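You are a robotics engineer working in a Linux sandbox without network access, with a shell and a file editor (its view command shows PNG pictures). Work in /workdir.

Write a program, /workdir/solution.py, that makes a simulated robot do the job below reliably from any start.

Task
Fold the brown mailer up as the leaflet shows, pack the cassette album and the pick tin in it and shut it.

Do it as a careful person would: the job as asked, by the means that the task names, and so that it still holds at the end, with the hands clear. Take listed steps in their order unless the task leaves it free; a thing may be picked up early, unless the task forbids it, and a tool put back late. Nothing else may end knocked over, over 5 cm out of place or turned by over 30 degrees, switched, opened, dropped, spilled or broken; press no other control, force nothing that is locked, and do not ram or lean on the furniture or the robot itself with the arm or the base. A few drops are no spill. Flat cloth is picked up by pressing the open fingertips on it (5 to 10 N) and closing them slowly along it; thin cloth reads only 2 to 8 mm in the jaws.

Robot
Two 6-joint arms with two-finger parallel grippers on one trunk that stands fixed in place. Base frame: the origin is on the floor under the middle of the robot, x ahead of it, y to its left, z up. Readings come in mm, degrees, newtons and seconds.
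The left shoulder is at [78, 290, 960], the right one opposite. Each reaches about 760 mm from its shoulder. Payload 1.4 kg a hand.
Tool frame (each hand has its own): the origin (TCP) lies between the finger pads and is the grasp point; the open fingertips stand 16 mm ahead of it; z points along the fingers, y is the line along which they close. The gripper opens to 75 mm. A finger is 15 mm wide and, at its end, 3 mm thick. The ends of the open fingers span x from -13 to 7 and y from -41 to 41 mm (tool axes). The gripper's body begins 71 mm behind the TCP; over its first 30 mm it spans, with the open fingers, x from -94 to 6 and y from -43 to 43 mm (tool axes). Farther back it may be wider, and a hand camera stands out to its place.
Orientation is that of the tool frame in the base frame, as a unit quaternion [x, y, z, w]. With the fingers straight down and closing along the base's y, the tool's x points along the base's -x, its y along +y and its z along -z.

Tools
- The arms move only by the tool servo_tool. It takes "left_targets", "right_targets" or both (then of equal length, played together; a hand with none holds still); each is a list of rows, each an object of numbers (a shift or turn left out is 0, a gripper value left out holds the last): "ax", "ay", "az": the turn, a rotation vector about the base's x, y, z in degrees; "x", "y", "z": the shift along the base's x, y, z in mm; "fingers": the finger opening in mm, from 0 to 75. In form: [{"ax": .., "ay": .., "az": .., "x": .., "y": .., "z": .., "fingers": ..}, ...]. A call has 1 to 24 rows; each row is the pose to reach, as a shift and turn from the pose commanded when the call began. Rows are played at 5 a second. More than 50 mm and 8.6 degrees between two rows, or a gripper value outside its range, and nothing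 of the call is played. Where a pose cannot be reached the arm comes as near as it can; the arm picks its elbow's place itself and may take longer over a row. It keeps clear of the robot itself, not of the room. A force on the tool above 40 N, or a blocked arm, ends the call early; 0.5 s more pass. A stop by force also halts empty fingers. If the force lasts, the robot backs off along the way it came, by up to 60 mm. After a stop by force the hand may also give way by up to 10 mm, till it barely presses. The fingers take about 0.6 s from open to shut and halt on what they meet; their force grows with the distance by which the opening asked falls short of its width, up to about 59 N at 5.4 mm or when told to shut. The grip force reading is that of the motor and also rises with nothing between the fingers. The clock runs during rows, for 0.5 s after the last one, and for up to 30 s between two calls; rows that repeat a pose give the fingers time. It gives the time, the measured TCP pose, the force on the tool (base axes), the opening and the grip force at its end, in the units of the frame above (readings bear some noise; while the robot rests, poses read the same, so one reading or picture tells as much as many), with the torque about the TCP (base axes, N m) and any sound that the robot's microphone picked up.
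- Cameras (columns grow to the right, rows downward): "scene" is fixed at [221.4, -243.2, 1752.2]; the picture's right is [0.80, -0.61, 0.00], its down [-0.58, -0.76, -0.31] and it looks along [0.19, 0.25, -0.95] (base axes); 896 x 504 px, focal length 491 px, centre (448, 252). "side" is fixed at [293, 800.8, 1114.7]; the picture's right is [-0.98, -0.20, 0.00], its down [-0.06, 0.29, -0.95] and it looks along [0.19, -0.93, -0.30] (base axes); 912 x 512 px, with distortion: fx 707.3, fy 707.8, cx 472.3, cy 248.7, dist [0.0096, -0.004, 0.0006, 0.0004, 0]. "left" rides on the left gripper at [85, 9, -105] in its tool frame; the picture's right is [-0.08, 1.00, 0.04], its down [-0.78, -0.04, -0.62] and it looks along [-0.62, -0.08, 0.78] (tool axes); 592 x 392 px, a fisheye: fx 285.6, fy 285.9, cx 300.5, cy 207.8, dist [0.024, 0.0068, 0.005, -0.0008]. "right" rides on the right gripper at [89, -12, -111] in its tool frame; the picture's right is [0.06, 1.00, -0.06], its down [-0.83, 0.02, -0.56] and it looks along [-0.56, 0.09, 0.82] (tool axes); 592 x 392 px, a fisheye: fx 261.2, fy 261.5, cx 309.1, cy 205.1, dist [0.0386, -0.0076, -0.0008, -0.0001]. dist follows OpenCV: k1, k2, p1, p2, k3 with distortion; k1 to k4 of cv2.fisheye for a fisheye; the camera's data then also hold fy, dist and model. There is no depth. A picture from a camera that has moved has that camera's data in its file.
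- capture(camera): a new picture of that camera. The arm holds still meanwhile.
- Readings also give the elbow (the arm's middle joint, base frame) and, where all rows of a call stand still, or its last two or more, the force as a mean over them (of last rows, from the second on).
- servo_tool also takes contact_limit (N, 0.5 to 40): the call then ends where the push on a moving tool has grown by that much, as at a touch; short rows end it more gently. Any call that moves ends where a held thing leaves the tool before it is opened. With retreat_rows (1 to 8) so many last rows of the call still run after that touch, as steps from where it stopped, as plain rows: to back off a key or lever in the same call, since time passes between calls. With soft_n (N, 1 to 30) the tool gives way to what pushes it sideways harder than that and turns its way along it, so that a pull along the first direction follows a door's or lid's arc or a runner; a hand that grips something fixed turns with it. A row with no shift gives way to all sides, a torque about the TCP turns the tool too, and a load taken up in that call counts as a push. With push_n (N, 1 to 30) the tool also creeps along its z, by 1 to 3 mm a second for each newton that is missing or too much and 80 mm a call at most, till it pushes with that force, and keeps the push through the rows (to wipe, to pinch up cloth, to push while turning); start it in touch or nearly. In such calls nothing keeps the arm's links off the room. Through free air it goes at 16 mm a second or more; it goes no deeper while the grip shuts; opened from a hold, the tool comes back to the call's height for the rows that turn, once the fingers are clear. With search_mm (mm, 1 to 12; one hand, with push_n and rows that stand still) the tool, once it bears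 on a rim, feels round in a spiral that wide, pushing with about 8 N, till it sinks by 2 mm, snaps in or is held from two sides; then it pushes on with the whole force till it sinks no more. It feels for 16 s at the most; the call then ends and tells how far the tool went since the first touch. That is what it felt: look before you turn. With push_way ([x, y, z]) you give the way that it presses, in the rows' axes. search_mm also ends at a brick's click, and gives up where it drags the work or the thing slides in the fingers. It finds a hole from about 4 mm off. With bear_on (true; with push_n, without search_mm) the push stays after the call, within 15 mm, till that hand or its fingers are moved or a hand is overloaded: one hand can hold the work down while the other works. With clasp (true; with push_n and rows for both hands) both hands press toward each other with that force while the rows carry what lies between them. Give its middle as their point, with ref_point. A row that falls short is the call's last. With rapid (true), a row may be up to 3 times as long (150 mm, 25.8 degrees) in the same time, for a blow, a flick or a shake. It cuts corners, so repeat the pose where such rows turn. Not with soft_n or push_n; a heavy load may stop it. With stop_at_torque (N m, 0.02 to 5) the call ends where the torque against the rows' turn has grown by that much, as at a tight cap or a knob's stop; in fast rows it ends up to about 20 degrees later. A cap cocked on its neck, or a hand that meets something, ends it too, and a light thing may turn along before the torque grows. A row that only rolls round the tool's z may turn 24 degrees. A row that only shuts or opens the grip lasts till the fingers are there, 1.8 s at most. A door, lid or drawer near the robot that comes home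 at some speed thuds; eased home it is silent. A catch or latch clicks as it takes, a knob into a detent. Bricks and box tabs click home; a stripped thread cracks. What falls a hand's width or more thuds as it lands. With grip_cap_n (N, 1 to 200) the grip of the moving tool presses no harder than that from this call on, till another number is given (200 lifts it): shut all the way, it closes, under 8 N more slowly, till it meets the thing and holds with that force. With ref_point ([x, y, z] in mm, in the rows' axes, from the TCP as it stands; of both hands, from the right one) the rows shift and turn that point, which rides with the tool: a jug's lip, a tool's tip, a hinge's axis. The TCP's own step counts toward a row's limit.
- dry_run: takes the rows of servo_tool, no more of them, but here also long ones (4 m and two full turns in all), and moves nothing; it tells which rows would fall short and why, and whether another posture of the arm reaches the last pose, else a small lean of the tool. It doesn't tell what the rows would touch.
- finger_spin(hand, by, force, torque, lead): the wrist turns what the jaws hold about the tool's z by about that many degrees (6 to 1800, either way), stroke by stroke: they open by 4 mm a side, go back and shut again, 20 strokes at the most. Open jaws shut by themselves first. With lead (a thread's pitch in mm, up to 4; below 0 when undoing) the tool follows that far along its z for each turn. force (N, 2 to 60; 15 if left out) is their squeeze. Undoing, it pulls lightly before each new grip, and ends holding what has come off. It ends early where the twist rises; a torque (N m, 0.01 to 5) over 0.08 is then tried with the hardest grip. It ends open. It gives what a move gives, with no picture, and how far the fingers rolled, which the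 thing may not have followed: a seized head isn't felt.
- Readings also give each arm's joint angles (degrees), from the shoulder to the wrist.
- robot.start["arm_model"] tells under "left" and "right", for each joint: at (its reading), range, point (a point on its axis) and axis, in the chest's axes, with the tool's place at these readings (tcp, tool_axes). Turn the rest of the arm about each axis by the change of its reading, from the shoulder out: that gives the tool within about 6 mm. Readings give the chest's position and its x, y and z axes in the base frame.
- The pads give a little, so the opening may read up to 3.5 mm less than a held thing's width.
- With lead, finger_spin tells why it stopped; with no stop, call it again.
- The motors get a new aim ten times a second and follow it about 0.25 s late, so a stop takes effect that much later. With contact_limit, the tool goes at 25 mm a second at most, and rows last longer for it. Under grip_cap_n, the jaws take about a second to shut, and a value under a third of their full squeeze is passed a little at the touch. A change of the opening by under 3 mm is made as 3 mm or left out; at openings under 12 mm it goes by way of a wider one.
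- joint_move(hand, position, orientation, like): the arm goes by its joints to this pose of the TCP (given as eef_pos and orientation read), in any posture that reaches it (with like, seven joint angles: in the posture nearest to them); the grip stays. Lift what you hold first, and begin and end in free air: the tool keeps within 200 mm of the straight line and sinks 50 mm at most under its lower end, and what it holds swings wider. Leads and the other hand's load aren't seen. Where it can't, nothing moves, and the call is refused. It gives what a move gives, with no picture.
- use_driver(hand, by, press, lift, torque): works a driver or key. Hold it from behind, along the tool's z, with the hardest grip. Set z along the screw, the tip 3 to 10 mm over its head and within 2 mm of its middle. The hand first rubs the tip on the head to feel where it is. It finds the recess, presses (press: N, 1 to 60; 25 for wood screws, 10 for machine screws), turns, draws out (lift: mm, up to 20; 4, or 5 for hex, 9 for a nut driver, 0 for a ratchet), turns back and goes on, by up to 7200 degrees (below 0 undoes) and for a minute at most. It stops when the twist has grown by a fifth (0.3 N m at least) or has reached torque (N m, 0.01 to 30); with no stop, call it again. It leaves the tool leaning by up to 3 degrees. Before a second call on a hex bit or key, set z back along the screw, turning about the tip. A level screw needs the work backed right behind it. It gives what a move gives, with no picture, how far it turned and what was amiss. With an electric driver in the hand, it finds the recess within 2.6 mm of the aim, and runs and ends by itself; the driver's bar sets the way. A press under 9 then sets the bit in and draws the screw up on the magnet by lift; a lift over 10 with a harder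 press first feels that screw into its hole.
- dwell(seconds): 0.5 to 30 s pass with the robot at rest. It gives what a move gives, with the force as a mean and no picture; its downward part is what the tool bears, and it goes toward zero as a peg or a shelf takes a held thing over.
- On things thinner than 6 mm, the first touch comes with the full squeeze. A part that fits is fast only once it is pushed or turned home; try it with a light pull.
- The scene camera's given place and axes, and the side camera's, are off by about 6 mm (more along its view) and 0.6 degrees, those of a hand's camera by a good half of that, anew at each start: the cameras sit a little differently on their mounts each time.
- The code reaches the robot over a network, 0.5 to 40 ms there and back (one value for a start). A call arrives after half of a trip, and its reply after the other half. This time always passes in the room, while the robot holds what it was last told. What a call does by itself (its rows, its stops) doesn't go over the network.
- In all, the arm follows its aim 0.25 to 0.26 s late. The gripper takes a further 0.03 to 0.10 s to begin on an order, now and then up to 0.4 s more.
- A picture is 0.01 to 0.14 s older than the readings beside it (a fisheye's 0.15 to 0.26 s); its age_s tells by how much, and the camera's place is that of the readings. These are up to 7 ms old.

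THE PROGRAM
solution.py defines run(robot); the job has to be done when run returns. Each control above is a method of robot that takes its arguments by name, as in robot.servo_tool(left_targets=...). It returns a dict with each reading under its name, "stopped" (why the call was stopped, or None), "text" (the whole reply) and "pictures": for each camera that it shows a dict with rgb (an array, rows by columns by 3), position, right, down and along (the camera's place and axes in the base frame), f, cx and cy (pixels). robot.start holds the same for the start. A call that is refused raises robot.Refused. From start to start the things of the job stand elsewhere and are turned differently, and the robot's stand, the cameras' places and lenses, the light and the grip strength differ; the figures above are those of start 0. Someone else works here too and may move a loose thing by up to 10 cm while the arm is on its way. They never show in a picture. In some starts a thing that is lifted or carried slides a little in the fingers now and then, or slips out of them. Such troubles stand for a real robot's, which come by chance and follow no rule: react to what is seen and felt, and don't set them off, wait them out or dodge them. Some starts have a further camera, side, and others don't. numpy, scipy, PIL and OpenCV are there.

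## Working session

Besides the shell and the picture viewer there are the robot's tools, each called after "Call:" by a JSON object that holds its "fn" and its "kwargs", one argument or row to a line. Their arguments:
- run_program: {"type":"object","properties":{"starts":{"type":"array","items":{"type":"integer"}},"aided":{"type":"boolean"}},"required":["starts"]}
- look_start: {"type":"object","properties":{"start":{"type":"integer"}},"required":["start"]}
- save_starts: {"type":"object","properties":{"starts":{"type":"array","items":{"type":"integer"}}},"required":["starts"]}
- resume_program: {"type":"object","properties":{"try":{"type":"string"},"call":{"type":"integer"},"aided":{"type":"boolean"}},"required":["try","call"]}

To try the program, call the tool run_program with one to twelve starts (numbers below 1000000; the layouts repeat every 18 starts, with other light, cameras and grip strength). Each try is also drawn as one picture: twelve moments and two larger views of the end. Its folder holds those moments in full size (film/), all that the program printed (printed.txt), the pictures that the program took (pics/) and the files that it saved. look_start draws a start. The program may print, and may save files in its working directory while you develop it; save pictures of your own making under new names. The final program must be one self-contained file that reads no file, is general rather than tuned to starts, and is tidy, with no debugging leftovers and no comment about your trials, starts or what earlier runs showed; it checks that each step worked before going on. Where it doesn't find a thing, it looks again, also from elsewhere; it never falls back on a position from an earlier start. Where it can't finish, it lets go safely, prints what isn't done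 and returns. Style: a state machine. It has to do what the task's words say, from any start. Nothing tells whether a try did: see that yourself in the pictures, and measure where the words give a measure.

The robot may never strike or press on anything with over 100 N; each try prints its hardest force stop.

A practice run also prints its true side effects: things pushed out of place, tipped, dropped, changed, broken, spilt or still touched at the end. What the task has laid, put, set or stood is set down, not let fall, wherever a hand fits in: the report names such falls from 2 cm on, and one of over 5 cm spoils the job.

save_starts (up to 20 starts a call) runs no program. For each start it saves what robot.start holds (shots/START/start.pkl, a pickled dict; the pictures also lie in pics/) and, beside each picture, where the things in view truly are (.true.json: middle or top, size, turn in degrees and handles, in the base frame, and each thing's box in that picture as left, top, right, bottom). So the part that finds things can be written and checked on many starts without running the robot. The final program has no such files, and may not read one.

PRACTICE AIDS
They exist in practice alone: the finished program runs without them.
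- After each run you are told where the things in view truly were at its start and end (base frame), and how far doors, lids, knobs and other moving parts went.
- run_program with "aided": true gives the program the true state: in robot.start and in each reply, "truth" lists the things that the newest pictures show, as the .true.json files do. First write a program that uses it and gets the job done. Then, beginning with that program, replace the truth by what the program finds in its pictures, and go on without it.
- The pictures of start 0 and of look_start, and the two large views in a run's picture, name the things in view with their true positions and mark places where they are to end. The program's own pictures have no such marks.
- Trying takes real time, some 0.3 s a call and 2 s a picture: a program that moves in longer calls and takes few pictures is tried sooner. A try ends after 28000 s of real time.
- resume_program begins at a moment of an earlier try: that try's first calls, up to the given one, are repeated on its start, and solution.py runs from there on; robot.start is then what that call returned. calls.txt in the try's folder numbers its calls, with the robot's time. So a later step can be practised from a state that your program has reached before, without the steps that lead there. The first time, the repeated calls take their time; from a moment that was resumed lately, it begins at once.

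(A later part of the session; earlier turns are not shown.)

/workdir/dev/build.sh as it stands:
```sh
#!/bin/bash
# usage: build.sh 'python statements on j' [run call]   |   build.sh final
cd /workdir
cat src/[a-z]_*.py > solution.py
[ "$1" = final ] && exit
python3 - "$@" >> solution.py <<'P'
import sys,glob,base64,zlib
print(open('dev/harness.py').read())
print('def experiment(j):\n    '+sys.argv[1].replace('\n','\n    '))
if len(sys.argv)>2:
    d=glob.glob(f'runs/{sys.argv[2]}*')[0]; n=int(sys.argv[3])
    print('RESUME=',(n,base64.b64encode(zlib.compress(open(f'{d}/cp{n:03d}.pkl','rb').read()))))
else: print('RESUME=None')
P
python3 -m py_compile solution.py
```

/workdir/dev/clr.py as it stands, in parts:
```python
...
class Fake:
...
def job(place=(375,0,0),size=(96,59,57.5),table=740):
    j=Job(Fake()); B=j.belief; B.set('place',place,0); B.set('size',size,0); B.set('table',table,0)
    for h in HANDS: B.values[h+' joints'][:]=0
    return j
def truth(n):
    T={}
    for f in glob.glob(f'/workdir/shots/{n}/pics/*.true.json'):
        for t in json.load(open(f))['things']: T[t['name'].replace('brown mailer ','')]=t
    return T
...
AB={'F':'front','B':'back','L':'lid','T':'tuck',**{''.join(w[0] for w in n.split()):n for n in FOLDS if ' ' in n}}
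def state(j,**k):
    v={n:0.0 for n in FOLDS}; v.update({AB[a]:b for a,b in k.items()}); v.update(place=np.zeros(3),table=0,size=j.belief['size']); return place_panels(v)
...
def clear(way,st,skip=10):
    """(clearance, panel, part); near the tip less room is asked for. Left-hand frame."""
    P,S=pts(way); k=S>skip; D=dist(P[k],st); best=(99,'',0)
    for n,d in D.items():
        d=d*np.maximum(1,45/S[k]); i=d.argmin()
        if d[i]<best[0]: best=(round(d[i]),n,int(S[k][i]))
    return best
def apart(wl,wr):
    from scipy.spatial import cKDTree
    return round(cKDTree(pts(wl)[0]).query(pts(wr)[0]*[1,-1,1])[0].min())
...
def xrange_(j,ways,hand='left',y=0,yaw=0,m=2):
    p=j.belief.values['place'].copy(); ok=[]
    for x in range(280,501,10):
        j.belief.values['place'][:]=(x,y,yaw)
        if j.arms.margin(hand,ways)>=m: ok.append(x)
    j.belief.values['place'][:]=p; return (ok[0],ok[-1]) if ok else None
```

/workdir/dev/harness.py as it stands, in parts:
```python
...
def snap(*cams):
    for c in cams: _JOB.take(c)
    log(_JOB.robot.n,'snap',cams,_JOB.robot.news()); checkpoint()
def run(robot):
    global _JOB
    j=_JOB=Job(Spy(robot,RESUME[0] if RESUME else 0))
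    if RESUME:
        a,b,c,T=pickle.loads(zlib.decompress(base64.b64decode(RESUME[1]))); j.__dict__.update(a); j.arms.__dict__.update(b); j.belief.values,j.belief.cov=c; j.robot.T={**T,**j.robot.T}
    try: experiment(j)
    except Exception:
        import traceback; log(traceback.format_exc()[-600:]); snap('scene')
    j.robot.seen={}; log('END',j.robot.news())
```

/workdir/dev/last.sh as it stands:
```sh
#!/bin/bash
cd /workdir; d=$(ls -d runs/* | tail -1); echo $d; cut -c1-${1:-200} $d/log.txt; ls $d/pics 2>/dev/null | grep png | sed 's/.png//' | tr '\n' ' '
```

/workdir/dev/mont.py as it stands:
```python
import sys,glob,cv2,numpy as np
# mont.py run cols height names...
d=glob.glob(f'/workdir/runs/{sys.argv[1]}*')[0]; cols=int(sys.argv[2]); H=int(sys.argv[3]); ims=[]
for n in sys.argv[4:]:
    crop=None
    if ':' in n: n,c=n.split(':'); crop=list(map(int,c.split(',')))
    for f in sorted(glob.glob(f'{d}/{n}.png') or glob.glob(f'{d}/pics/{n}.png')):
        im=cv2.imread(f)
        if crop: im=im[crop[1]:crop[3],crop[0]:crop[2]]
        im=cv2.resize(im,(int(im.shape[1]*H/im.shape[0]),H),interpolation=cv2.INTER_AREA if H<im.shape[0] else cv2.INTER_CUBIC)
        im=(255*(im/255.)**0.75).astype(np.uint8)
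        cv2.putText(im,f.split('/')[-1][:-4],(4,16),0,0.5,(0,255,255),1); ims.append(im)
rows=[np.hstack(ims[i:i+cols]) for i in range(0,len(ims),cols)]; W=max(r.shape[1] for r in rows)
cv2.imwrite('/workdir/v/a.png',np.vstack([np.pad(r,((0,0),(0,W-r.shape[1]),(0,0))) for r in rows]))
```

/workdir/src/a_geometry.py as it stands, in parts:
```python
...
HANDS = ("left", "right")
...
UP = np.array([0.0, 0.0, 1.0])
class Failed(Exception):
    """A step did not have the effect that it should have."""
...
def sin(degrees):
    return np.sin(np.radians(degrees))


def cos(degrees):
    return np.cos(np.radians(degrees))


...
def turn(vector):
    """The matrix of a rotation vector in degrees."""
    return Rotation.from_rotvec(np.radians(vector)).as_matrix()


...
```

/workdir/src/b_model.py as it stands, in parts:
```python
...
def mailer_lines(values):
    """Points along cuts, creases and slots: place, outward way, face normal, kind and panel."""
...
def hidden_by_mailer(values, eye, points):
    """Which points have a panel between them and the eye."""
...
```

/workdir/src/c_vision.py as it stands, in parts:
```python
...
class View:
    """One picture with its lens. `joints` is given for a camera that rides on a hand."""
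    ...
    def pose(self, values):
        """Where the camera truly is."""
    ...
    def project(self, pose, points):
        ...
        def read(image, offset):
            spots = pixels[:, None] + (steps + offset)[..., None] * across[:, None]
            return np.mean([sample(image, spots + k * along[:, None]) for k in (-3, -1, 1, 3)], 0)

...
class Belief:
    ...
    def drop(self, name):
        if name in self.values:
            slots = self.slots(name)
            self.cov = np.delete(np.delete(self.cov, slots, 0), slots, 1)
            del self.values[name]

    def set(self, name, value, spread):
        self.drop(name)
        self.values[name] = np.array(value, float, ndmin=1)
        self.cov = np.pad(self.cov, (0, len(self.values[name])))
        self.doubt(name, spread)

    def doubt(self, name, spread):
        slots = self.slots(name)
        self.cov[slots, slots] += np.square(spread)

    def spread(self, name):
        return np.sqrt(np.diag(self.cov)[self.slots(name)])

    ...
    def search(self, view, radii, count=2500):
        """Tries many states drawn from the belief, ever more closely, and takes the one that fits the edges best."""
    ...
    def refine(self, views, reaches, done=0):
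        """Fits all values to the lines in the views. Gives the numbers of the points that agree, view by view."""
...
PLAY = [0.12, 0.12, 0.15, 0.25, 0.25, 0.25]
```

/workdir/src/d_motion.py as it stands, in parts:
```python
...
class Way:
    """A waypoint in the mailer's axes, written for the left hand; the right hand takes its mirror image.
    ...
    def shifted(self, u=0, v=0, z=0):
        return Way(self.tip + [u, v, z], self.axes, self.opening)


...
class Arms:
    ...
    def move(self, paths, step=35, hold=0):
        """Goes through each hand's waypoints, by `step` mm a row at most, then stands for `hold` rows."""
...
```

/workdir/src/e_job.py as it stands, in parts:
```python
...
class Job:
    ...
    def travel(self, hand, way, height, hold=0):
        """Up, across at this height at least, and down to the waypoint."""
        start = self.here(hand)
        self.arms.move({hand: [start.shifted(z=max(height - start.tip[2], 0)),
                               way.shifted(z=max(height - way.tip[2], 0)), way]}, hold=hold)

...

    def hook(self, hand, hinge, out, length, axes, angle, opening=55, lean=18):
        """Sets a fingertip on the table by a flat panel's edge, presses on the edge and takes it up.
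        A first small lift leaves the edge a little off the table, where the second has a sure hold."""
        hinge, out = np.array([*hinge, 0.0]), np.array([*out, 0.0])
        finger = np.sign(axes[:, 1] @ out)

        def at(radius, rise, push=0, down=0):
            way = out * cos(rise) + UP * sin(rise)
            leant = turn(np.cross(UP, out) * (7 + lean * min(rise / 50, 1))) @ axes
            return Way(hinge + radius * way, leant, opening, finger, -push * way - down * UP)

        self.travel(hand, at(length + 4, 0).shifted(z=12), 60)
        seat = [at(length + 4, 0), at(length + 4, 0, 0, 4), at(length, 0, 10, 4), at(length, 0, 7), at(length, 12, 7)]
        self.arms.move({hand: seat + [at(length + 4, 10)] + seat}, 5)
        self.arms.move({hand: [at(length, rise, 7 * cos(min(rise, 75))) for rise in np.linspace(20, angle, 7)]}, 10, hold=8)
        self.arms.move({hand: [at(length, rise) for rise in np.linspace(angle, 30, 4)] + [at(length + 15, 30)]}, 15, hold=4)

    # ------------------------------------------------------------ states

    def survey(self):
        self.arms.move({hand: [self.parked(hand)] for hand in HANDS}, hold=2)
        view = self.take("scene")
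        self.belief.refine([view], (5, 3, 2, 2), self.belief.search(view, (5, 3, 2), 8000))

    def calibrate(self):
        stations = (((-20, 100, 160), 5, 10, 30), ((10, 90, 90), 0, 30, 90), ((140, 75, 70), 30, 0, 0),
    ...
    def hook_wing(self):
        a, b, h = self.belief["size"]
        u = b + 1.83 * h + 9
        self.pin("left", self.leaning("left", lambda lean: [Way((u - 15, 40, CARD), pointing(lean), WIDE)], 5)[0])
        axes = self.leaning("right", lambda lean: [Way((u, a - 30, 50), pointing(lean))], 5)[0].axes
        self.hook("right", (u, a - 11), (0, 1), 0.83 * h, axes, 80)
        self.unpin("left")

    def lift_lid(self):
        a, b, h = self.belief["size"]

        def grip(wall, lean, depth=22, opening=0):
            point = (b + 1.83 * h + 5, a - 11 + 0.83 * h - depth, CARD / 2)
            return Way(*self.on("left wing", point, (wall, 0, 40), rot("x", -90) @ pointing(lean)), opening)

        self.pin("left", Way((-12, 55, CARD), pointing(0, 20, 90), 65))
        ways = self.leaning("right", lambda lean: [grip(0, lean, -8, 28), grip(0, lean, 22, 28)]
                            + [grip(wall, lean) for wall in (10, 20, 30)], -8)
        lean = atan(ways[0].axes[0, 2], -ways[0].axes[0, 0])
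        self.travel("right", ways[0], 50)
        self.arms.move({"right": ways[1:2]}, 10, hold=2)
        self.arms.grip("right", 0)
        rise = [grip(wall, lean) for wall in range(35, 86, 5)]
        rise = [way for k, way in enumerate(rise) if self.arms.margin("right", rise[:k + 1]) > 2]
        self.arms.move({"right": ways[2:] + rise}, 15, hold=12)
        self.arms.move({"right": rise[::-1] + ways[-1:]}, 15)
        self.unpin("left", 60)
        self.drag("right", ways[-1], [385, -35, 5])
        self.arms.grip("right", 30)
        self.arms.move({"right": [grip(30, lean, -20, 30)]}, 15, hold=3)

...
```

```bash
cd /workdir && sed -i 's/x=f"{t\[.now.\]:.0f}".replace(.-0.,.0.) if/x=(f"{t['"'"'now'"'"']:.0f}" if abs(t['"'"'now'"'"'])>0.5 else "0") if/' dev/harness.py && dev/build.sh 'A=j.arms
a,b,h=j.belief["size"]; log(a,b,h,j.belief["table"]); u=b+1.83*h+9; length=0.83*h
axes=j.leaning("right", lambda lean: [Way((u, a - 30, 50), pointing(lean))], 5)[0].axes; log(axes[:,2]*100)
hinge,out=np.array([u,a-11,0.]),np.array([0,1,0.])
def at(radius,rise,push=0,down=0):
    way=out*cos(rise)+UP*sin(rise); leant=turn(np.cross(UP,out)*(7+18*min(rise/50,1)))@axes
    return Way(hinge+radius*way,leant,55,1,-push*way-down*UP)
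seat=[at(length+4,0),at(length+4,0,0,4),at(length,0,10,4),at(length,0,7),at(length,6,7),at(length,12,7)]
for k,w in enumerate(seat+[at(length+4,10)]+seat+[at(length,r,7*cos(r)) for r in(20,30,40,50,60)]):
    A.move({"right":[w]},5,hold=2)
    if k in(2,5,9,12): snap("right")' 021 20
```

```text
(no output)
```

Call:
{"fn": "resume_program", "kwargs": {
  "try": "021_start0",
  "call": 20,
  "aided": true
}}

```text
start 0: the program ran to its end; ended at 62 s after 22 calls; force stops 0; side effects: order lid is still touched; order right dust is still touched; picture: runs/022_start0/film.png
truly, at the start (base frame, mm): brown mailer middle [386.0, 23.0, 739.0], turned -93.0 degrees; cassette album middle [509.0, 304.0, 771.0], turned -88.0 degrees; brown mailer inside top [390.0, 23.0, 740.0], turned -93.0 degrees; pick tin middle [470.0, -324.0, 746.0], turned 140.0 degrees; brown mailer left front ear middle [308.0, 147.0, 739.0], turned to -0.0 degrees (shut 90.0, open 0.0); brown mailer left outer wall middle [393.0, 151.0, 739.0], turned to -0.0 degrees (shut 90.0, open 0.0); brown mailer left wall top middle [394.0, 183.0, 739.0], turned to 0.0 degrees (shut 90.0, open 0.0); brown mailer front wall middle [301.0, 27.0, 739.0], turned to 0.0 degrees (shut 90.0, open 0.0); brown mailer left inner wall middle [396.0, 215.0, 739.0], turned to 0.0 degrees (shut 90.0, open 0.0); brown mailer left back ear middle [477.0, 139.0, 739.0], turned to 0.0 degrees (shut 90.0, open 0.0); brown mailer back wall middle [472.0, 19.0, 739.0], turned to -0.0 degrees (shut 90.0, open 0.0); brown mailer right front ear middle [296.0, -93.0, 739.0], turned to -0.0 degrees (shut 90.0, open 0.0); brown mailer right outer wall middle [380.0, -104.0, 739.0], turned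 to -0.0 degrees (shut 90.0, open 0.0); brown mailer left lid wing middle [562.0, 123.0, 739.0], turned to 0.0 degrees (shut 90.0, open 0.0); brown mailer lid middle [556.0, 15.0, 739.0], turned to -0.0 degrees (shut 90.0, open 0.0); brown mailer right wall top middle [378.0, -137.0, 739.0], turned to 0.0 degrees (shut 90.0, open 0.0)
truly, at the end (base frame, mm): brown mailer middle [386.0, 23.0, 739.0], turned -93.0 degrees; cassette album middle [509.0, 304.0, 771.0], turned -88.0 degrees; brown mailer inside top [390.0, 23.0, 741.0], turned -93.0 degrees; pick tin middle [470.0, -324.0, 746.0], turned 140.0 degrees; brown mailer lid middle [556.0, 15.0, 739.0], turned to 0.0 degrees (shut 90.0, open 0.0); brown mailer right lid wing middle [552.0, -86.0, 756.0], turned to 50.5 degrees (shut 90.0, open 0.0); brown mailer left lid wing middle [562.0, 123.0, 739.0], turned to 0.1 degrees (shut 90.0, open 0.0); brown mailer back wall middle [472.0, 19.0, 739.0], turned to -0.0 degrees (shut 90.0, open 0.0); brown mailer tuck flap middle [636.0, 11.0, 739.0], turned to 0.0 degrees (shut 90.0, open 0.0); brown mailer right back ear middle [465.0, -101.0, 739.0], turned to -0.0 degrees (shut 90.0, open 0.0); brown mailer left back ear middle [477.0, 139.0, 739.0], turned to 0.1 degrees (shut 90.0, open 0.0); brown mailer left outer wall middle [393.0, 151.0, 739.0], turned to 0.0 degrees (shut 90.0, open 0.0); brown mailer right outer wall middle [380.0, -104.0, 739.0], turned to -0.0 degrees (shut 90.0, open 0.0); brown mailer right wall top middle [379.0, -137.0, 739.0], turned to -0.0 degrees (shut 90.0, open 0.0); brown mailer left wall top middle [394.0, 183.0, 739.0], turned to -0.0 degrees (shut 90.0, open 0.0); brown mailer right inner wall middle [377.0, -169.0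, 739.0], turned to -0.0 degrees (shut 90.0, open 0.0)
truly, parts that move: brown mailer left front ear turns from 90 (shut) to 0 (open) degrees: -0 at the start, -0 to -0 on the way, -0 at the end; brown mailer left outer wall turns from 90 (shut) to 0 (open) degrees: -0 at the start, -0 to -0 on the way, 0 at the end; brown mailer left wall top turns from 90 (shut) to 0 (open) degrees: 0 at the start, 0 to 0 on the way, -0 at the end; brown mailer front wall turns from 90 (shut) to 0 (open) degrees: 0 at the start, 0 to 0 on the way, 0 at the end; brown mailer left inner wall turns from 90 (shut) to 0 (open) degrees: 0 at the start, 0 to 0 on the way, 0 at the end; brown mailer left back ear turns from 90 (shut) to 0 (open) degrees: 0 at the start, 0 to 0.1 on the way, 0.1 at the end; brown mailer back wall turns from 90 (shut) to 0 (open) degrees: -0 at the start, -0 to -0 on the way, -0 at the end; brown mailer right front ear turns from 90 (shut) to 0 (open) degrees: -0 at the start, -0 to -0 on the way, -0 at the end
```

```bash
cd /workdir && dev/last.sh; python3 dev/mont.py 022 2 400 '*right:200,120,420,260'
```

```text
runs/022_start0
98.20561162559794 56.68713221709968 59.34223188286126 735.0782937819545
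[ 35.8   0.  -93.4]
21 experiment r(173.2 114.2 2.9) e(-1.1 1.0 -0.4) F(0.1 0.1 1.9)  bm=[386,23,739]-93/0 ca=[509,304,771]-88/0 pt=[470,-324,746]140/0
22 experiment r(172.4 114.2 2.2) e(-1.9 1.0 -1.2) F(-0.1 -0.7 10.6)  
23 experiment r(171.2 103.0 3.5) e(-3.1 -6.1 0.1) F(-3.2 9.6 4.7)  
24 snap ('right',) 
25 experiment r(171.4 104.6 4.0) e(-2.9 -4.6 0.6) F(-0.1 5.2 2.7)  
26 experiment r(172.4 105.2 7.4) e(-1.9 -3.8 -2.1) F(3.1 2.7 -0.9)  rlw=1
27 experiment r(172.6 105.5 12.8) e(-1.7 -3.0 -2.9) F(3.3 2.9 -0.9)  rlw=6
28 snap ('right',) 
29 experiment r(175.2 113.6 12.1) e(0.9 1.0 -2.2) F(1.5 -0.8 -0.8)  rlw=1
30 experiment r(175.6 112.1 4.5) e(1.3 -1.0 1.2) F(-2.4 1.2 0.8)  
31 experiment r(173.6 113.1 2.8) e(-0.7 -0.1 -0.5) F(0.9 -0.8 6.9)  
32 experiment r(172.4 103.7 3.6) e(-1.9 -5.5 0.2) F(-3.3 8.6 3.8)  rlw=0
33 snap ('right',) 
34 experiment r(172.8 104.8 4.1) e(-1.5 -4.4 0.8) F(-0.4 4.8 3.8)  
35 experiment r(173.8 105.4 7.7) e(-0.5 -3.7 -1.8) F(3.0 3.0 -1.3)  rlw=2
36 experiment r(173.4 105.2 13.0) e(-0.9 -3.3 -2.6) F(3.6 2.8 -1.3)  rlw=7
37 snap ('right',) 
38 experiment r(173.6 105.3 19.8) e(-0.7 -1.6 -3.8) F(3.6 2.4 -1.9)  rlw=14
39 experiment r(173.5 103.9 28.1) e(-0.8 0.2 -5.0) F(3.7 1.8 -1.7)  rlw=22
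40 experiment r(173.2 102.0 35.4) e(-1.0 2.6 -6.3) F(3.8 1.3 -1.6)  rlw=30
41 experiment r(171.4 99.3 41.7) e(-2.9 5.3 -7.6) F(3.2 1.3 -1.4)  rlw=38
42 experiment r(171.5 91.7 49.1) e(-2.8 4.8 -5.1) F(-0.3 3.0 -0.8)  rlw=50
END bm=[386,23,739]-93/0 ca=[509,304,771]-88/0 pt=[470,-324,746]140/0 rlw=50
032_right 037_right 043_right 048_right 
```

View /workdir/v/a.png

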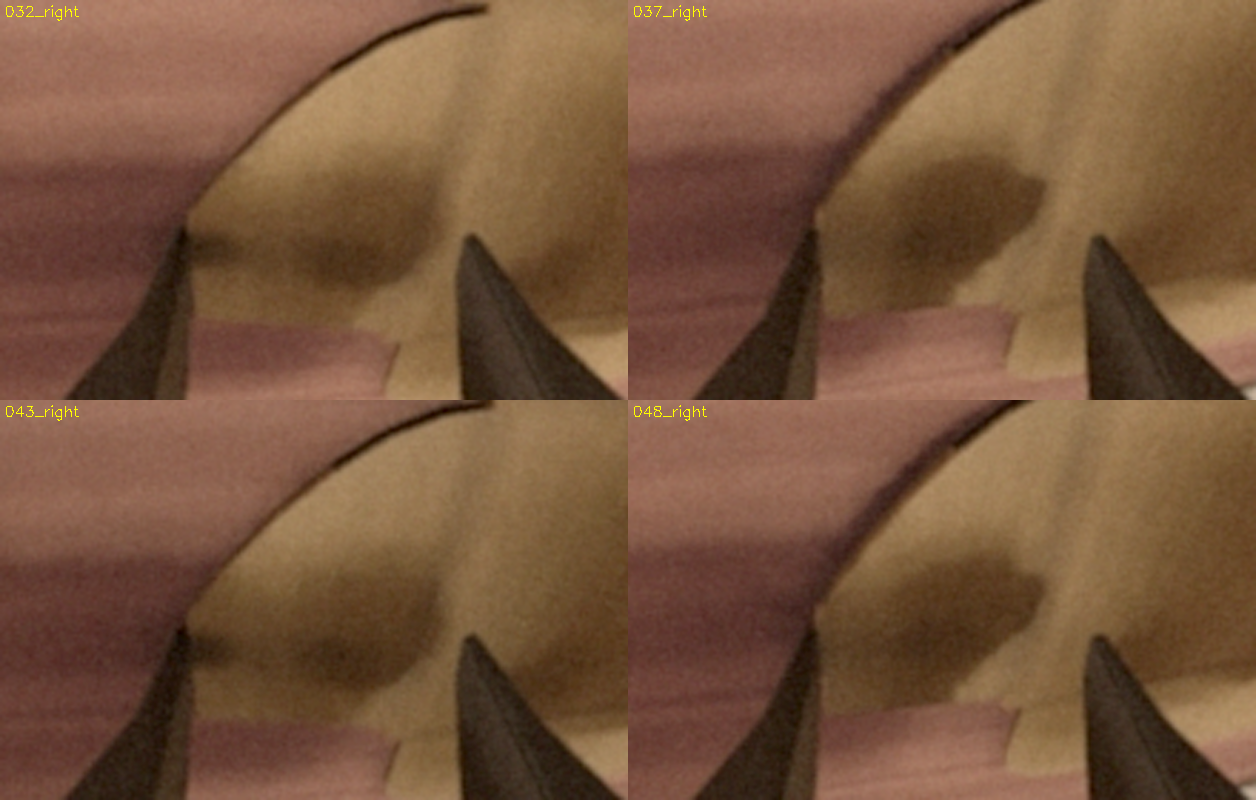

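```bash
cd /workdir && python3 - <<'P'
s=open('src/e_job.py').read()
i=s.index('    def hook(self'); k=s.index('    # ------------------------------------------------------------ states')
s=s[:i]+'''    def hook(self, hand, hinge, out, length, axes, angle, opening=55, push=11):
        """Sets a fingertip on the table by a flat panel's edge, presses on the edge and takes it up."""
        hinge, out = np.array([*hinge, 0.0]), np.array([*out, 0.0])
        finger = np.sign(axes[:, 1] @ out)

        def at(radius, rise, push=0, down=0):
            way = out * cos(rise) + UP * sin(rise)
            leant = turn(np.cross(UP, out) * (7 + rise / 5)) @ axes
            return Way(hinge + radius * way, leant, opening, finger, -push * way - down * UP)

        self.travel(hand, at(length + 5, 0).shifted(z=12), 60)
        self.arms.move({hand: [at(length + 5, 0), at(length + 5, 0, 0, 4), at(length, 0, push, 4), at(length, 0, push)]}, 5)
        self.arms.move({hand: [at(length, rise, push) for rise in np.linspace(10, angle, 7)]}, 8, hold=8)
        self.arms.move({hand: [at(length + 3, angle), at(length + 20, angle - 10)]}, 15, hold=5)

'''+s[k:]
open('src/e_job.py','w').write(s)
P
dev/build.sh 'j.hook_wing(); snap("right"); j.lift_lid(); snap("side","scene","left","right"); j.fold_back(); snap("side","scene","left","right")' 017 17
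```

```text
(no output)
```

Call:
{"fn": "resume_program", "kwargs": {
  "try": "017_start0",
  "call": 17,
  "aided": true
}}

```text
start 0: the program ran to its end; ended at 102 s after 39 calls; force stops 0; side effects: none; picture: runs/023_start0/film.png
truly, at the start (base frame, mm): brown mailer middle [386.0, 23.0, 739.0], turned -93.0 degrees; cassette album middle [509.0, 304.0, 771.0], turned -88.0 degrees; brown mailer inside top [390.0, 23.0, 740.0], turned -93.0 degrees; pick tin middle [470.0, -324.0, 746.0], turned 140.0 degrees; brown mailer left front ear middle [308.0, 147.0, 739.0], turned to -0.0 degrees (shut 90.0, open 0.0); brown mailer left outer wall middle [393.0, 151.0, 739.0], turned to -0.0 degrees (shut 90.0, open 0.0); brown mailer left wall top middle [394.0, 183.0, 739.0], turned to 0.0 degrees (shut 90.0, open 0.0); brown mailer front wall middle [301.0, 27.0, 739.0], turned to 0.0 degrees (shut 90.0, open 0.0); brown mailer left inner wall middle [396.0, 215.0, 739.0], turned to 0.0 degrees (shut 90.0, open 0.0); brown mailer left back ear middle [477.0, 139.0, 739.0], turned to 0.0 degrees (shut 90.0, open 0.0); brown mailer back wall middle [472.0, 19.0, 739.0], turned to -0.0 degrees (shut 90.0, open 0.0); brown mailer right front ear middle [296.0, -93.0, 739.0], turned to -0.0 degrees (shut 90.0, open 0.0); brown mailer right outer wall middle [380.0, -104.0, 739.0], turned to -0.0 degrees (shut 90.0, open 0.0); brown mailer left lid wing middle [562.0, 123.0, 739.0], turned to 0.0 degrees (shut 90.0, open 0.0); brown mailer lid middle [556.0, 15.0, 739.0], turned to -0.0 degrees (shut 90.0, open 0.0); brown mailer right wall top middle [378.0, -137.0, 739.0], turned to 0.0 degrees (shut 90.0, open 0.0)
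truly, at the end (base frame, mm): brown mailer middle [391.0, 23.0, 739.0], turned -91.0 degrees; cassette album middle [509.0, 304.0, 771.0], turned -88.0 degrees; brown mailer inside top [395.0, 22.0, 741.0], turned -91.0 degrees; pick tin middle [470.0, -324.0, 746.0], turned 140.0 degrees; brown mailer left front ear middle [309.0, 144.0, 739.0], turned to 0.0 degrees (shut 90.0, open 0.0); brown mailer left outer wall middle [394.0, 150.0, 739.0], turned to 0.0 degrees (shut 90.0, open 0.0); brown mailer left wall top middle [394.0, 183.0, 739.0], turned to -0.0 degrees (shut 90.0, open 0.0); brown mailer front wall middle [306.0, 24.0, 739.0], turned to 0.0 degrees (shut 90.0, open 0.0); brown mailer right back ear middle [473.0, -99.0, 739.0], turned to 0.0 degrees (shut 90.0, open 0.0); brown mailer left inner wall middle [395.0, 215.0, 739.0], turned to -0.0 degrees (shut 90.0, open 0.0); brown mailer right inner wall middle [387.0, -170.0, 739.0], turned to -0.0 degrees (shut 90.0, open 0.0); brown mailer right wall top middle [388.0, -138.0, 739.0], turned to -0.0 degrees (shut 90.0, open 0.0); brown mailer right lid wing middle [560.0, -89.0, 744.0], turned to 13.8 degrees (shut 90.0, open 0.0); brown mailer right outer wall middle [389.0, -105.0, 739.0], turned to 0.0 degrees (shut 90.0, open 0.0); brown mailer left back ear middle [478.0, 141.0, 739.0], turned to 0.1 degrees (shut 90.0, open 0.0); brown mailer back wall middle [477.0, 21.0, 739.0], turned to 0.0 degrees (shut 90.0, open 0.0)
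truly, parts that move: brown mailer left front ear turns from 90 (shut) to 0 (open) degrees: -0 at the start, -0 to -0 on the way, 0 at the end; brown mailer left outer wall turns from 90 (shut) to 0 (open) degrees: -0 at the start, -0 to -0 on the way, 0 at the end; brown mailer left wall top turns from 90 (shut) to 0 (open) degrees: 0 at the start, 0 to 0 on the way, -0 at the end; brown mailer front wall turns from 90 (shut) to 0 (open) degrees: 0 at the start, 0 to 0 on the way, 0 at the end; brown mailer left inner wall turns from 90 (shut) to 0 (open) degrees: 0 at the start, 0 to 0 on the way, -0 at the end; brown mailer left back ear turns from 90 (shut) to 0 (open) degrees: 0 at the start, 0 to 0.1 on the way, 0.1 at the end; brown mailer back wall turns from 90 (shut) to 0 (open) degrees: -0 at the start, -0 to -0 on the way, 0 at the end; brown mailer right front ear turns from 90 (shut) to 0 (open) degrees: -0 at the start, -0 to -0 on the way, 0 at the end
```

```bash
cd /workdir && dev/last.sh; python3 dev/mont.py 023 2 400 '*side:250,0,912,512'
```

```text
runs/023_start0
18 travel l(158.1 41.6 14.0) e(-1.2 1.6 -1.0) F(-0.6 -0.0 -0.6)  bm=[386,23,739]-93/0 ca=[509,304,771]-88/0 pt=[470,-324,746]140/0
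19 pin l(159.4 42.1 -0.7) e(0.1 2.1 -3.7) F(-0.7 -2.5 21.4)  
20 travel r(172.6 115.3 14.3) e(-1.7 1.1 -1.1) F(-2.1 1.3 -0.3)  
21 hook r(171.1 102.2 5.0) e(-3.1 -7.0 1.6) F(-3.0 10.1 0.4)  bm=[387,24,739]-93/0
22 hook r(171.7 93.0 41.3) e(-2.6 22.6 -18.0) F(1.7 6.2 2.1)  rlw=41
23 hook r(177.1 85.9 74.9) e(2.8 0.7 -0.0) F(2.1 -1.3 -0.8)  rlw=20
24 unpin l(164.3 43.0 29.3) e(4.9 0.1 -0.2) F(0.6 -1.1 -0.9)  
25 snap ('right',) 
26 travel l(-14.0 56.6 14.5) e(-2.0 1.6 -0.5) F(0.4 -0.4 1.6)  
27 pin l(-12.1 57.3 2.4) e(-0.1 2.3 -0.6) F(-4.3 2.2 27.3)  
28 travel r(171.8 132.7 36.5) e(1.5 1.6 -1.8) F(-1.8 -0.9 1.1)  
29 lift_lid r(172.2 116.6 14.1) e(1.9 8.6 -4.9) F(-3.4 6.4 2.5)  bm=[390,23,739]-91/0 rlw=3
32 lift_lid r(66.3 108.5 112.4) e(-2.9 0.4 -3.4) F(0.4 0.0 0.6)  rlw=14
33 lift_lid r(151.7 109.0 75.6) e(5.3 0.9 2.1) F(-0.2 -0.1 0.9)  
34 unpin l(-3.9 55.1 61.6) e(6.7 -2.0 -0.5) F(0.2 -0.2 -1.4)  
35 drag r(147.7 109.6 73.5) e(1.4 1.5 0.0) F(-2.5 -0.4 0.5)  
37 lift_lid r(131.4 140.6 95.1) e(-1.4 0.4 -1.7) F(2.1 0.2 -0.7)  
41 snap ('side', 'scene', 'left', 'right') 
42 travel l(-56.5 82.6 12.4) e(-3.8 4.4 -2.6) F(0.1 1.2 0.2)  
43 pin l(-54.2 81.9 0.1) e(-1.5 3.7 -2.9) F(-5.9 6.2 28.8)  bm=[391,23,739]-91/0
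44 travel r(132.0 140.2 7.0) e(3.0 0.9 -1.0) F(-2.2 -0.7 1.1)  
45 fold_back r(126.5 67.8 6.2) e(-2.6 -1.5 -1.8) F(2.4 0.5 -1.4)  
46 fold_back r(99.8 68.8 50.7) e(0.2 -0.2 -0.6) F(0.9 0.2 -1.1)  
47 fold_back r(64.1 68.3 64.6) e(0.9 -0.9 -0.3) F(1.2 0.6 -1.4)  
48 fold_back r(30.6 68.8 60.3) e(-2.1 -0.4 -0.2) F(1.5 0.7 -0.6)  
49 fold_back l(-45.9 163.9 81.1) e(8.2 -2.9 1.0) F(-0.6 -1.0 -0.7)  
50 fold_back r(-0.3 68.8 32.8) e(-2.4 -0.4 -1.3) F(0.7 0.2 -0.4)  
51 fold_back r(87.9 69.9 56.4) e(0.2 0.9 -1.3) F(-2.2 -0.5 0.7)  
52 fold_back r(87.9 150.1 98.1) e(0.3 1.1 0.4) F(-3.0 -1.1 0.3)  
56 snap ('side', 'scene', 'left', 'right') 
END bm=[391,23,739]-91/0 ca=[509,304,771]-88/0 pt=[470,-324,746]140/0 rlw=14
023_right 034_right 052_side 053_scene 054_left 055_right 071_side 072_scene 073_left 074_right 
```

```bash
cd /workdir && python3 - <<'P'
s=open('src/e_job.py').read()
i=s.index('    def hook(self'); k=s.index('    # ------------------------------------------------------------ states')
s=s[:i]+'''    def hook(self, hand, hinge, out, length, axes, opening=55):
        """Sets a fingertip on the table by a flat panel's edge, presses on the edge and takes it up
        so far that it stays clear of the table."""
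        hinge, out = np.array([*hinge, 0.0]), np.array([*out, 0.0])
        finger, axes = np.sign(axes[:, 1] @ out), turn(7 * np.cross(UP, out)) @ axes

        def at(radius, rise, push=0, down=0):
            return Way(hinge + radius * (out * cos(rise) + UP * sin(rise)), axes, opening, finger, -push * out - down * UP)

        self.travel(hand, at(length + 5, 0).shifted(z=12), 60)
        self.arms.move({hand: [at(length + 5, 0), at(length + 5, 0, 0, 4), at(length, 0, 11, 4), at(length, 0, 10)]}, 5)
        self.arms.move({hand: [at(length, rise, 10 - rise / 18) for rise in (15, 30, 45, 58)]}, 8, hold=10)
        self.arms.move({hand: [at(length, 58), at(length, 58).shifted(*(30 * out + 10 * UP))]}, 15, hold=5)

'''+s[k:]
s=s.replace('0.83 * h, axes, 80)','0.83 * h, axes)')
s=s.replace('[grip(0, lean, -8, 28), grip(0, lean, 22, 28)]','[grip(0, lean, 22, 36).shifted(v=28), grip(0, lean, 22, 36)]')
open('src/e_job.py','w').write(s)
s=open('dev/harness.py').read()
s=s.replace('def run(robot):','''def need(k,lo,hi=999):
    x=_JOB.robot.T[k]['now']
    if not lo<=x<=hi: raise Failed(f'{k}={x}')
def run(robot):''').replace("[-600:]); snap('scene')","[-300:]); snap('side' if 'side' in robot.start['pictures'] else 'scene')")
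open('dev/harness.py','w').write(s)
P
dev/build.sh 'j.hook_wing(); need("rlw",12); snap("right"); j.lift_lid(); need("B",12); snap("side","scene","left","right"); j.fold_back(); snap("side","scene","left","right")' 017 17
```

```text
(no output)
```

Call:
{"fn": "resume_program", "kwargs": {
  "try": "017_start0",
  "call": 17,
  "aided": true
}}

```text
start 0: the program ran to its end; ended at 102 s after 39 calls; force stops 0; side effects: order hangs over the edge; picture: runs/024_start0/film.png
truly, at the start (base frame, mm): brown mailer middle [386.0, 23.0, 739.0], turned -93.0 degrees; cassette album middle [509.0, 304.0, 771.0], turned -88.0 degrees; brown mailer inside top [390.0, 23.0, 740.0], turned -93.0 degrees; pick tin middle [470.0, -324.0, 746.0], turned 140.0 degrees; brown mailer left front ear middle [308.0, 147.0, 739.0], turned to -0.0 degrees (shut 90.0, open 0.0); brown mailer left outer wall middle [393.0, 151.0, 739.0], turned to -0.0 degrees (shut 90.0, open 0.0); brown mailer left wall top middle [394.0, 183.0, 739.0], turned to 0.0 degrees (shut 90.0, open 0.0); brown mailer front wall middle [301.0, 27.0, 739.0], turned to 0.0 degrees (shut 90.0, open 0.0); brown mailer left inner wall middle [396.0, 215.0, 739.0], turned to 0.0 degrees (shut 90.0, open 0.0); brown mailer left back ear middle [477.0, 139.0, 739.0], turned to 0.0 degrees (shut 90.0, open 0.0); brown mailer back wall middle [472.0, 19.0, 739.0], turned to -0.0 degrees (shut 90.0, open 0.0); brown mailer right front ear middle [296.0, -93.0, 739.0], turned to -0.0 degrees (shut 90.0, open 0.0); brown mailer right outer wall middle [380.0, -104.0, 739.0], turned to -0.0 degrees (shut 90.0, open 0.0); brown mailer left lid wing middle [562.0, 123.0, 739.0], turned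 to 0.0 degrees (shut 90.0, open 0.0); brown mailer lid middle [556.0, 15.0, 739.0], turned to -0.0 degrees (shut 90.0, open 0.0); brown mailer right wall top middle [378.0, -137.0, 739.0], turned to 0.0 degrees (shut 90.0, open 0.0)
truly, at the end (base frame, mm): brown mailer middle [285.0, 16.0, 739.0], turned -123.0 degrees; cassette album middle [509.0, 304.0, 771.0], turned -88.0 degrees; brown mailer inside top [289.0, 14.0, 740.0], turned -123.0 degrees; pick tin middle [470.0, -324.0, 746.0], turned 140.0 degrees; brown mailer left outer wall middle [355.0, 123.0, 739.0], turned to 0.2 degrees (shut 90.0, open 0.0); brown mailer left front ear middle [280.0, 163.0, 739.0], turned to 1.0 degrees (shut 90.0, open 0.0); brown mailer left wall top middle [373.0, 150.0, 739.0], turned to 0.1 degrees (shut 90.0, open 0.0); brown mailer tuck flap middle [441.0, -86.0, 883.0], turned to -0.1 degrees (shut 90.0, open 0.0); brown mailer left back ear middle [414.0, 75.0, 760.0], turned to 0.1 degrees (shut 90.0, open 0.0); brown mailer left inner wall middle [390.0, 177.0, 739.0], turned to 0.0 degrees (shut 90.0, open 0.0); brown mailer front wall middle [214.0, 63.0, 739.0], turned to 0.1 degrees (shut 90.0, open 0.0); brown mailer left lid wing middle [456.0, 34.0, 824.0], turned to 0.1 degrees (shut 90.0, open 0.0); brown mailer back wall middle [349.0, -26.0, 761.0], turned to 47.9 degrees (shut 90.0, open 0.0); brown mailer right lid wing middle [332.0, -140.0, 831.0], turned to 32.3 degrees (shut 90.0, open 0.0); brown mailer lid middle [396.0, -56.0, 823.0], turned to -0.0 degrees (shut 90.0, open 0.0); brown mailer right back ear middle [282.0, -125.0, 760.0], turned to 1.3 degrees (shut 90.0, open 0.0)
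truly, parts that move: brown mailer left front ear turns from 90 (shut) to 0 (open) degrees: -0 at the start, -0 to 1 on the way, 1 at the end; brown mailer left outer wall turns from 90 (shut) to 0 (open) degrees: -0 at the start, -0 to 1 on the way, 0.2 at the end; brown mailer left wall top turns from 90 (shut) to 0 (open) degrees: 0 at the start, 0 to 0.1 on the way, 0.1 at the end; brown mailer front wall turns from 90 (shut) to 0 (open) degrees: 0 at the start, 0 to 0.1 on the way, 0.1 at the end; brown mailer left inner wall turns from 90 (shut) to 0 (open) degrees: 0 at the start, 0 to 0 on the way, 0 at the end; brown mailer left back ear turns from 90 (shut) to 0 (open) degrees: 0 at the start, 0 to 0.1 on the way, 0.1 at the end; brown mailer back wall turns from 90 (shut) to 0 (open) degrees: -0 at the start, -0 to 103.6 on the way, 47.9 at the end; brown mailer right front ear turns from 90 (shut) to 0 (open) degrees: -0 at the start, -0 to -0 on the way, 0 at the end
```

```bash
cd /workdir && dev/last.sh; python3 dev/mont.py 024 2 400 '*side:250,0,912,512'
```

```text
runs/024_start0
18 travel l(158.1 41.6 14.0) e(-1.2 1.6 -1.0) F(-0.6 -0.0 -0.6)  bm=[386,23,739]-93/0 ca=[509,304,771]-88/0 pt=[470,-324,746]140/0
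19 pin l(159.4 42.1 -0.7) e(0.1 2.1 -3.7) F(-0.7 -2.5 21.4)  
20 travel r(172.6 115.3 14.3) e(-1.7 1.1 -1.1) F(-2.1 1.3 -0.3)  
21 hook r(171.5 103.0 4.6) e(-2.7 -6.2 1.3) F(-4.0 8.8 0.2)  bm=[387,23,739]-93/0
22 hook r(172.2 78.4 48.3) e(-2.1 -7.6 3.2) F(-2.7 4.5 3.6)  rlw=64
23 hook r(173.2 116.7 52.8) e(-1.0 0.7 -2.3) F(2.2 -1.4 -0.6)  rlw=32
24 unpin l(164.8 42.2 30.3) e(5.2 -0.3 0.6) F(-0.6 -0.5 -0.6)  
25 snap ('right',) 
26 travel l(-14.4 56.9 14.3) e(-2.4 1.9 -0.7) F(0.2 -0.4 1.5)  
27 pin l(-12.5 56.3 2.6) e(-0.5 1.3 -0.4) F(-4.7 2.2 26.4)  
28 travel r(170.5 137.3 18.2) e(0.2 1.2 -0.8) F(0.8 0.9 0.1)  
29 lift_lid r(168.7 107.4 16.4) e(-1.6 -0.7 -2.6) F(1.6 -0.2 -0.4)  
32 lift_lid r(69.1 110.1 110.4) e(-0.1 2.0 -5.4) F(2.1 -1.0 -0.9)  bm=[385,22,739]-94/0 B=72 L=1 rlw=40
33 lift_lid r(148.6 110.1 72.6) e(2.3 2.1 -0.8) F(-3.1 1.6 0.9)  bm=[389,20,739]-92/0 B=31 L=0 rlw=41
34 unpin l(-3.5 52.9 62.8) e(6.3 -2.5 0.5) F(-0.3 0.3 -0.9)  bm=[389,21,740]-92/0 rlw=40
35 drag r(148.6 108.8 74.2) e(2.3 0.7 0.8) F(-2.1 -0.6 0.5)  bm=[391,-37,741]-86/1 lfe=1 low=1 rlw=39
37 lift_lid r(131.3 141.4 94.8) e(-1.5 1.2 -2.0) F(1.7 0.3 -0.8)  bm=[391,-37,739]-85/0 rlw=32
41 snap ('side', 'scene', 'left', 'right') 
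42 travel l(-57.7 82.0 11.7) e(-5.0 3.8 -3.3) F(0.1 0.7 1.1)  
43 pin l(-55.1 81.7 0.6) e(-2.4 3.5 -2.4) F(-5.9 7.3 28.5)  bm=[393,-38,739]-85/0
44 travel r(130.1 140.6 8.3) e(1.1 1.3 0.3) F(-1.3 -0.4 1.2)  
45 fold_back r(125.1 70.0 4.8) e(-3.9 0.7 -3.2) F(1.6 1.3 -1.9)  rlw=34
46 fold_back r(104.9 72.4 45.9) e(5.3 3.4 -5.4) F(1.6 1.3 -2.8)  bm=[395,-38,739]-84/0 low=0 B=62 L=-1 rbe=1 rlw=38
47 fold_back r(72.0 72.7 58.3) e(8.8 3.5 -6.6) F(4.2 2.1 -2.7)  bm=[393,-40,739]-86/0 B=86 L=1 rlw=32
48 fold_back r(37.3 67.9 60.6) e(4.7 -1.3 0.1) F(4.1 1.0 0.1)  bm=[384,-46,739]-92/0 B=104 L=-1
49 fold_back l(-46.7 159.3 81.9) e(7.4 -3.6 0.3) F(-1.1 -0.0 -1.1)  bm=[286,16,739]-123/0 B=48 L=0
50 fold_back r(0.6 68.4 33.0) e(-1.4 -0.8 -1.1) F(0.6 0.2 0.2)  bm=[285,16,739]-123/0
51 fold_back r(88.0 70.3 57.4) e(0.3 1.3 -0.3) F(-2.8 -0.7 0.7)  
52 fold_back r(88.4 149.7 98.0) e(0.7 0.7 0.3) F(-1.3 -0.5 0.5)  
56 snap ('side', 'scene', 'left', 'right') 
END bm=[285,16,739]-123/0 ca=[509,304,771]-88/0 pt=[470,-324,746]140/0 lfe=1 B=48 rbe=1 rlw=32
023_right 034_right 052_side 053_scene 054_left 055_right 071_side 072_scene 073_left 074_right 
```

```bash
cd /workdir
cat > dev/trk.py <<'P'
"""offline tracker tests: from dev.trk import *"""
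from dev.clr import *
import time
TR={'F':'F','B':'B','L':'L','T':'T','lfe':'lfe','lbe':'lbe','rfe':'rfe','rbe':'rbe','lw':'llw','rw':'rlw','lo':'low','ro':'row','lr':'lwt','rr':'rwt','li':'liw','ri':'riw'}
def load(run,n,start=''):
    d=pickle.load(open(glob.glob(f'/workdir/runs/{run}*{start}/view{n:03d}.pkl')[0],'rb')); d['view']=View(d['camera'],d['picture'],d['joints']); return d
def jobat(d):
    j=Job(Fake()); j.belief.values=copy.deepcopy(d['values']); j.belief.cov=d['cov'].copy(); return j
def show(j,d):
    B=j.belief; T=d['truth']; m=T['bm']
    return f"err{B['place']-[*m['centre'][:2],m['yaw']+90]} "+' '.join(f"{k}={B[n]:.0f}~{B.spread(n)[0]:.0f}({T[TR[k]]['now']:.0f})" for k,n in AB.items() if B.spread(n)[0]>0 and TR[k] in T)
def draw(view,B,agree=None,H=400,pad=25):
    lines=mailer_lines(B.values); pose=view.pose(B.values); px=view.project(pose,lines[0]); hid=hidden_by_mailer(B.values,pose[0],lines[0])
    im=view.lens['rgb'][...,::-1]; lo=np.maximum(px.min(0)-pad,0).astype(int); hi=np.minimum(px.max(0)+pad,im.shape[1::-1]).astype(int)
    s=H/(hi[1]-lo[1]); im=cv2.resize(im[lo[1]:hi[1],lo[0]:hi[0]],None,fx=s,fy=s,interpolation=cv2.INTER_CUBIC); im=(255*(im/255.)**0.75).astype(np.uint8)
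    for i,p in enumerate(px):
        if not hid[i]: cv2.circle(im,tuple(int(c) for c in((p-lo+.5)*s)),1,(0,255,0) if agree is not None and i in agree else(0,0,255),-1)
    return im
def sheet(ims,cols=2):
    rows=[np.hstack(ims[i:i+cols]) for i in range(0,len(ims),cols)]; W=max(r.shape[1] for r in rows)
    cv2.imwrite('/workdir/v/a.png',np.vstack([np.pad(r,((0,0),(0,W-r.shape[1]),(0,0))) for r in rows]))
def see(j,d):
    v=d['view']; B=j.belief
    if v.camera in HANDS: B.set(v.name,np.zeros(6),PLAY)
    ag=B.refine([v],(6,3,2),B.search(v,(8,4,2)))[0]; im=draw(v,B,ag); B.drop(v.name); return ag,im
P
python3 - <<'P'
from dev.trk import *
D=[load('024',n) for n in(38,39,40,41)]
for order in((1,2,3),(2,3,1),(3,)):
    j=jobat(D[0]); B=j.belief; B.set('back',30,8); B.set('lid',0,4); B.set('right wing',25,10); ims=[]
    for k in order:
        t=time.time(); ag,im=see(j,D[k]); ims.append(im); print(D[k]['camera'],len(ag),show(j,D[k]),round(time.time()-t,1))
    if order[0]==1: keep=ims
d=load('024',25); j=jobat(d); j.belief.set('right wing',15,15); j.belief.doubt('place',[2,2,1]); ag,im=see(j,d); print(len(ag),show(j,d))
sheet(keep+[im])
P
```

```text
scene 296 err[-2.8  3.2 -0.6] B=34~2(31) L=-5~2(-0) rw=27~2(32) 0.8
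left 202 err[-2.9  3.  -0.5] B=32~1(31) L=-0~1(-0) rw=27~2(32) 0.5
right 144 err[-2.9  2.6 -0.5] B=31~1(31) L=0~1(-0) rw=30~1(32) 0.5
left 211 err[-2.5  3.1 -0.2] B=31~1(31) L=1~1(-0) rw=40~3(32) 0.5
right 149 err[-2.6  3.  -0.2] B=31~1(31) L=1~1(-0) rw=31~1(32) 0.6
scene 284 err[-2.8  2.6 -0.3] B=31~1(31) L=1~1(-0) rw=31~1(32) 0.7
right 149 err[-3.1  2.8 -0.2] B=30~1(31) L=2~1(-0) rw=31~1(32) 0.6
84 err[-2.1  5.3  0.5] rw=33~2(32)
```

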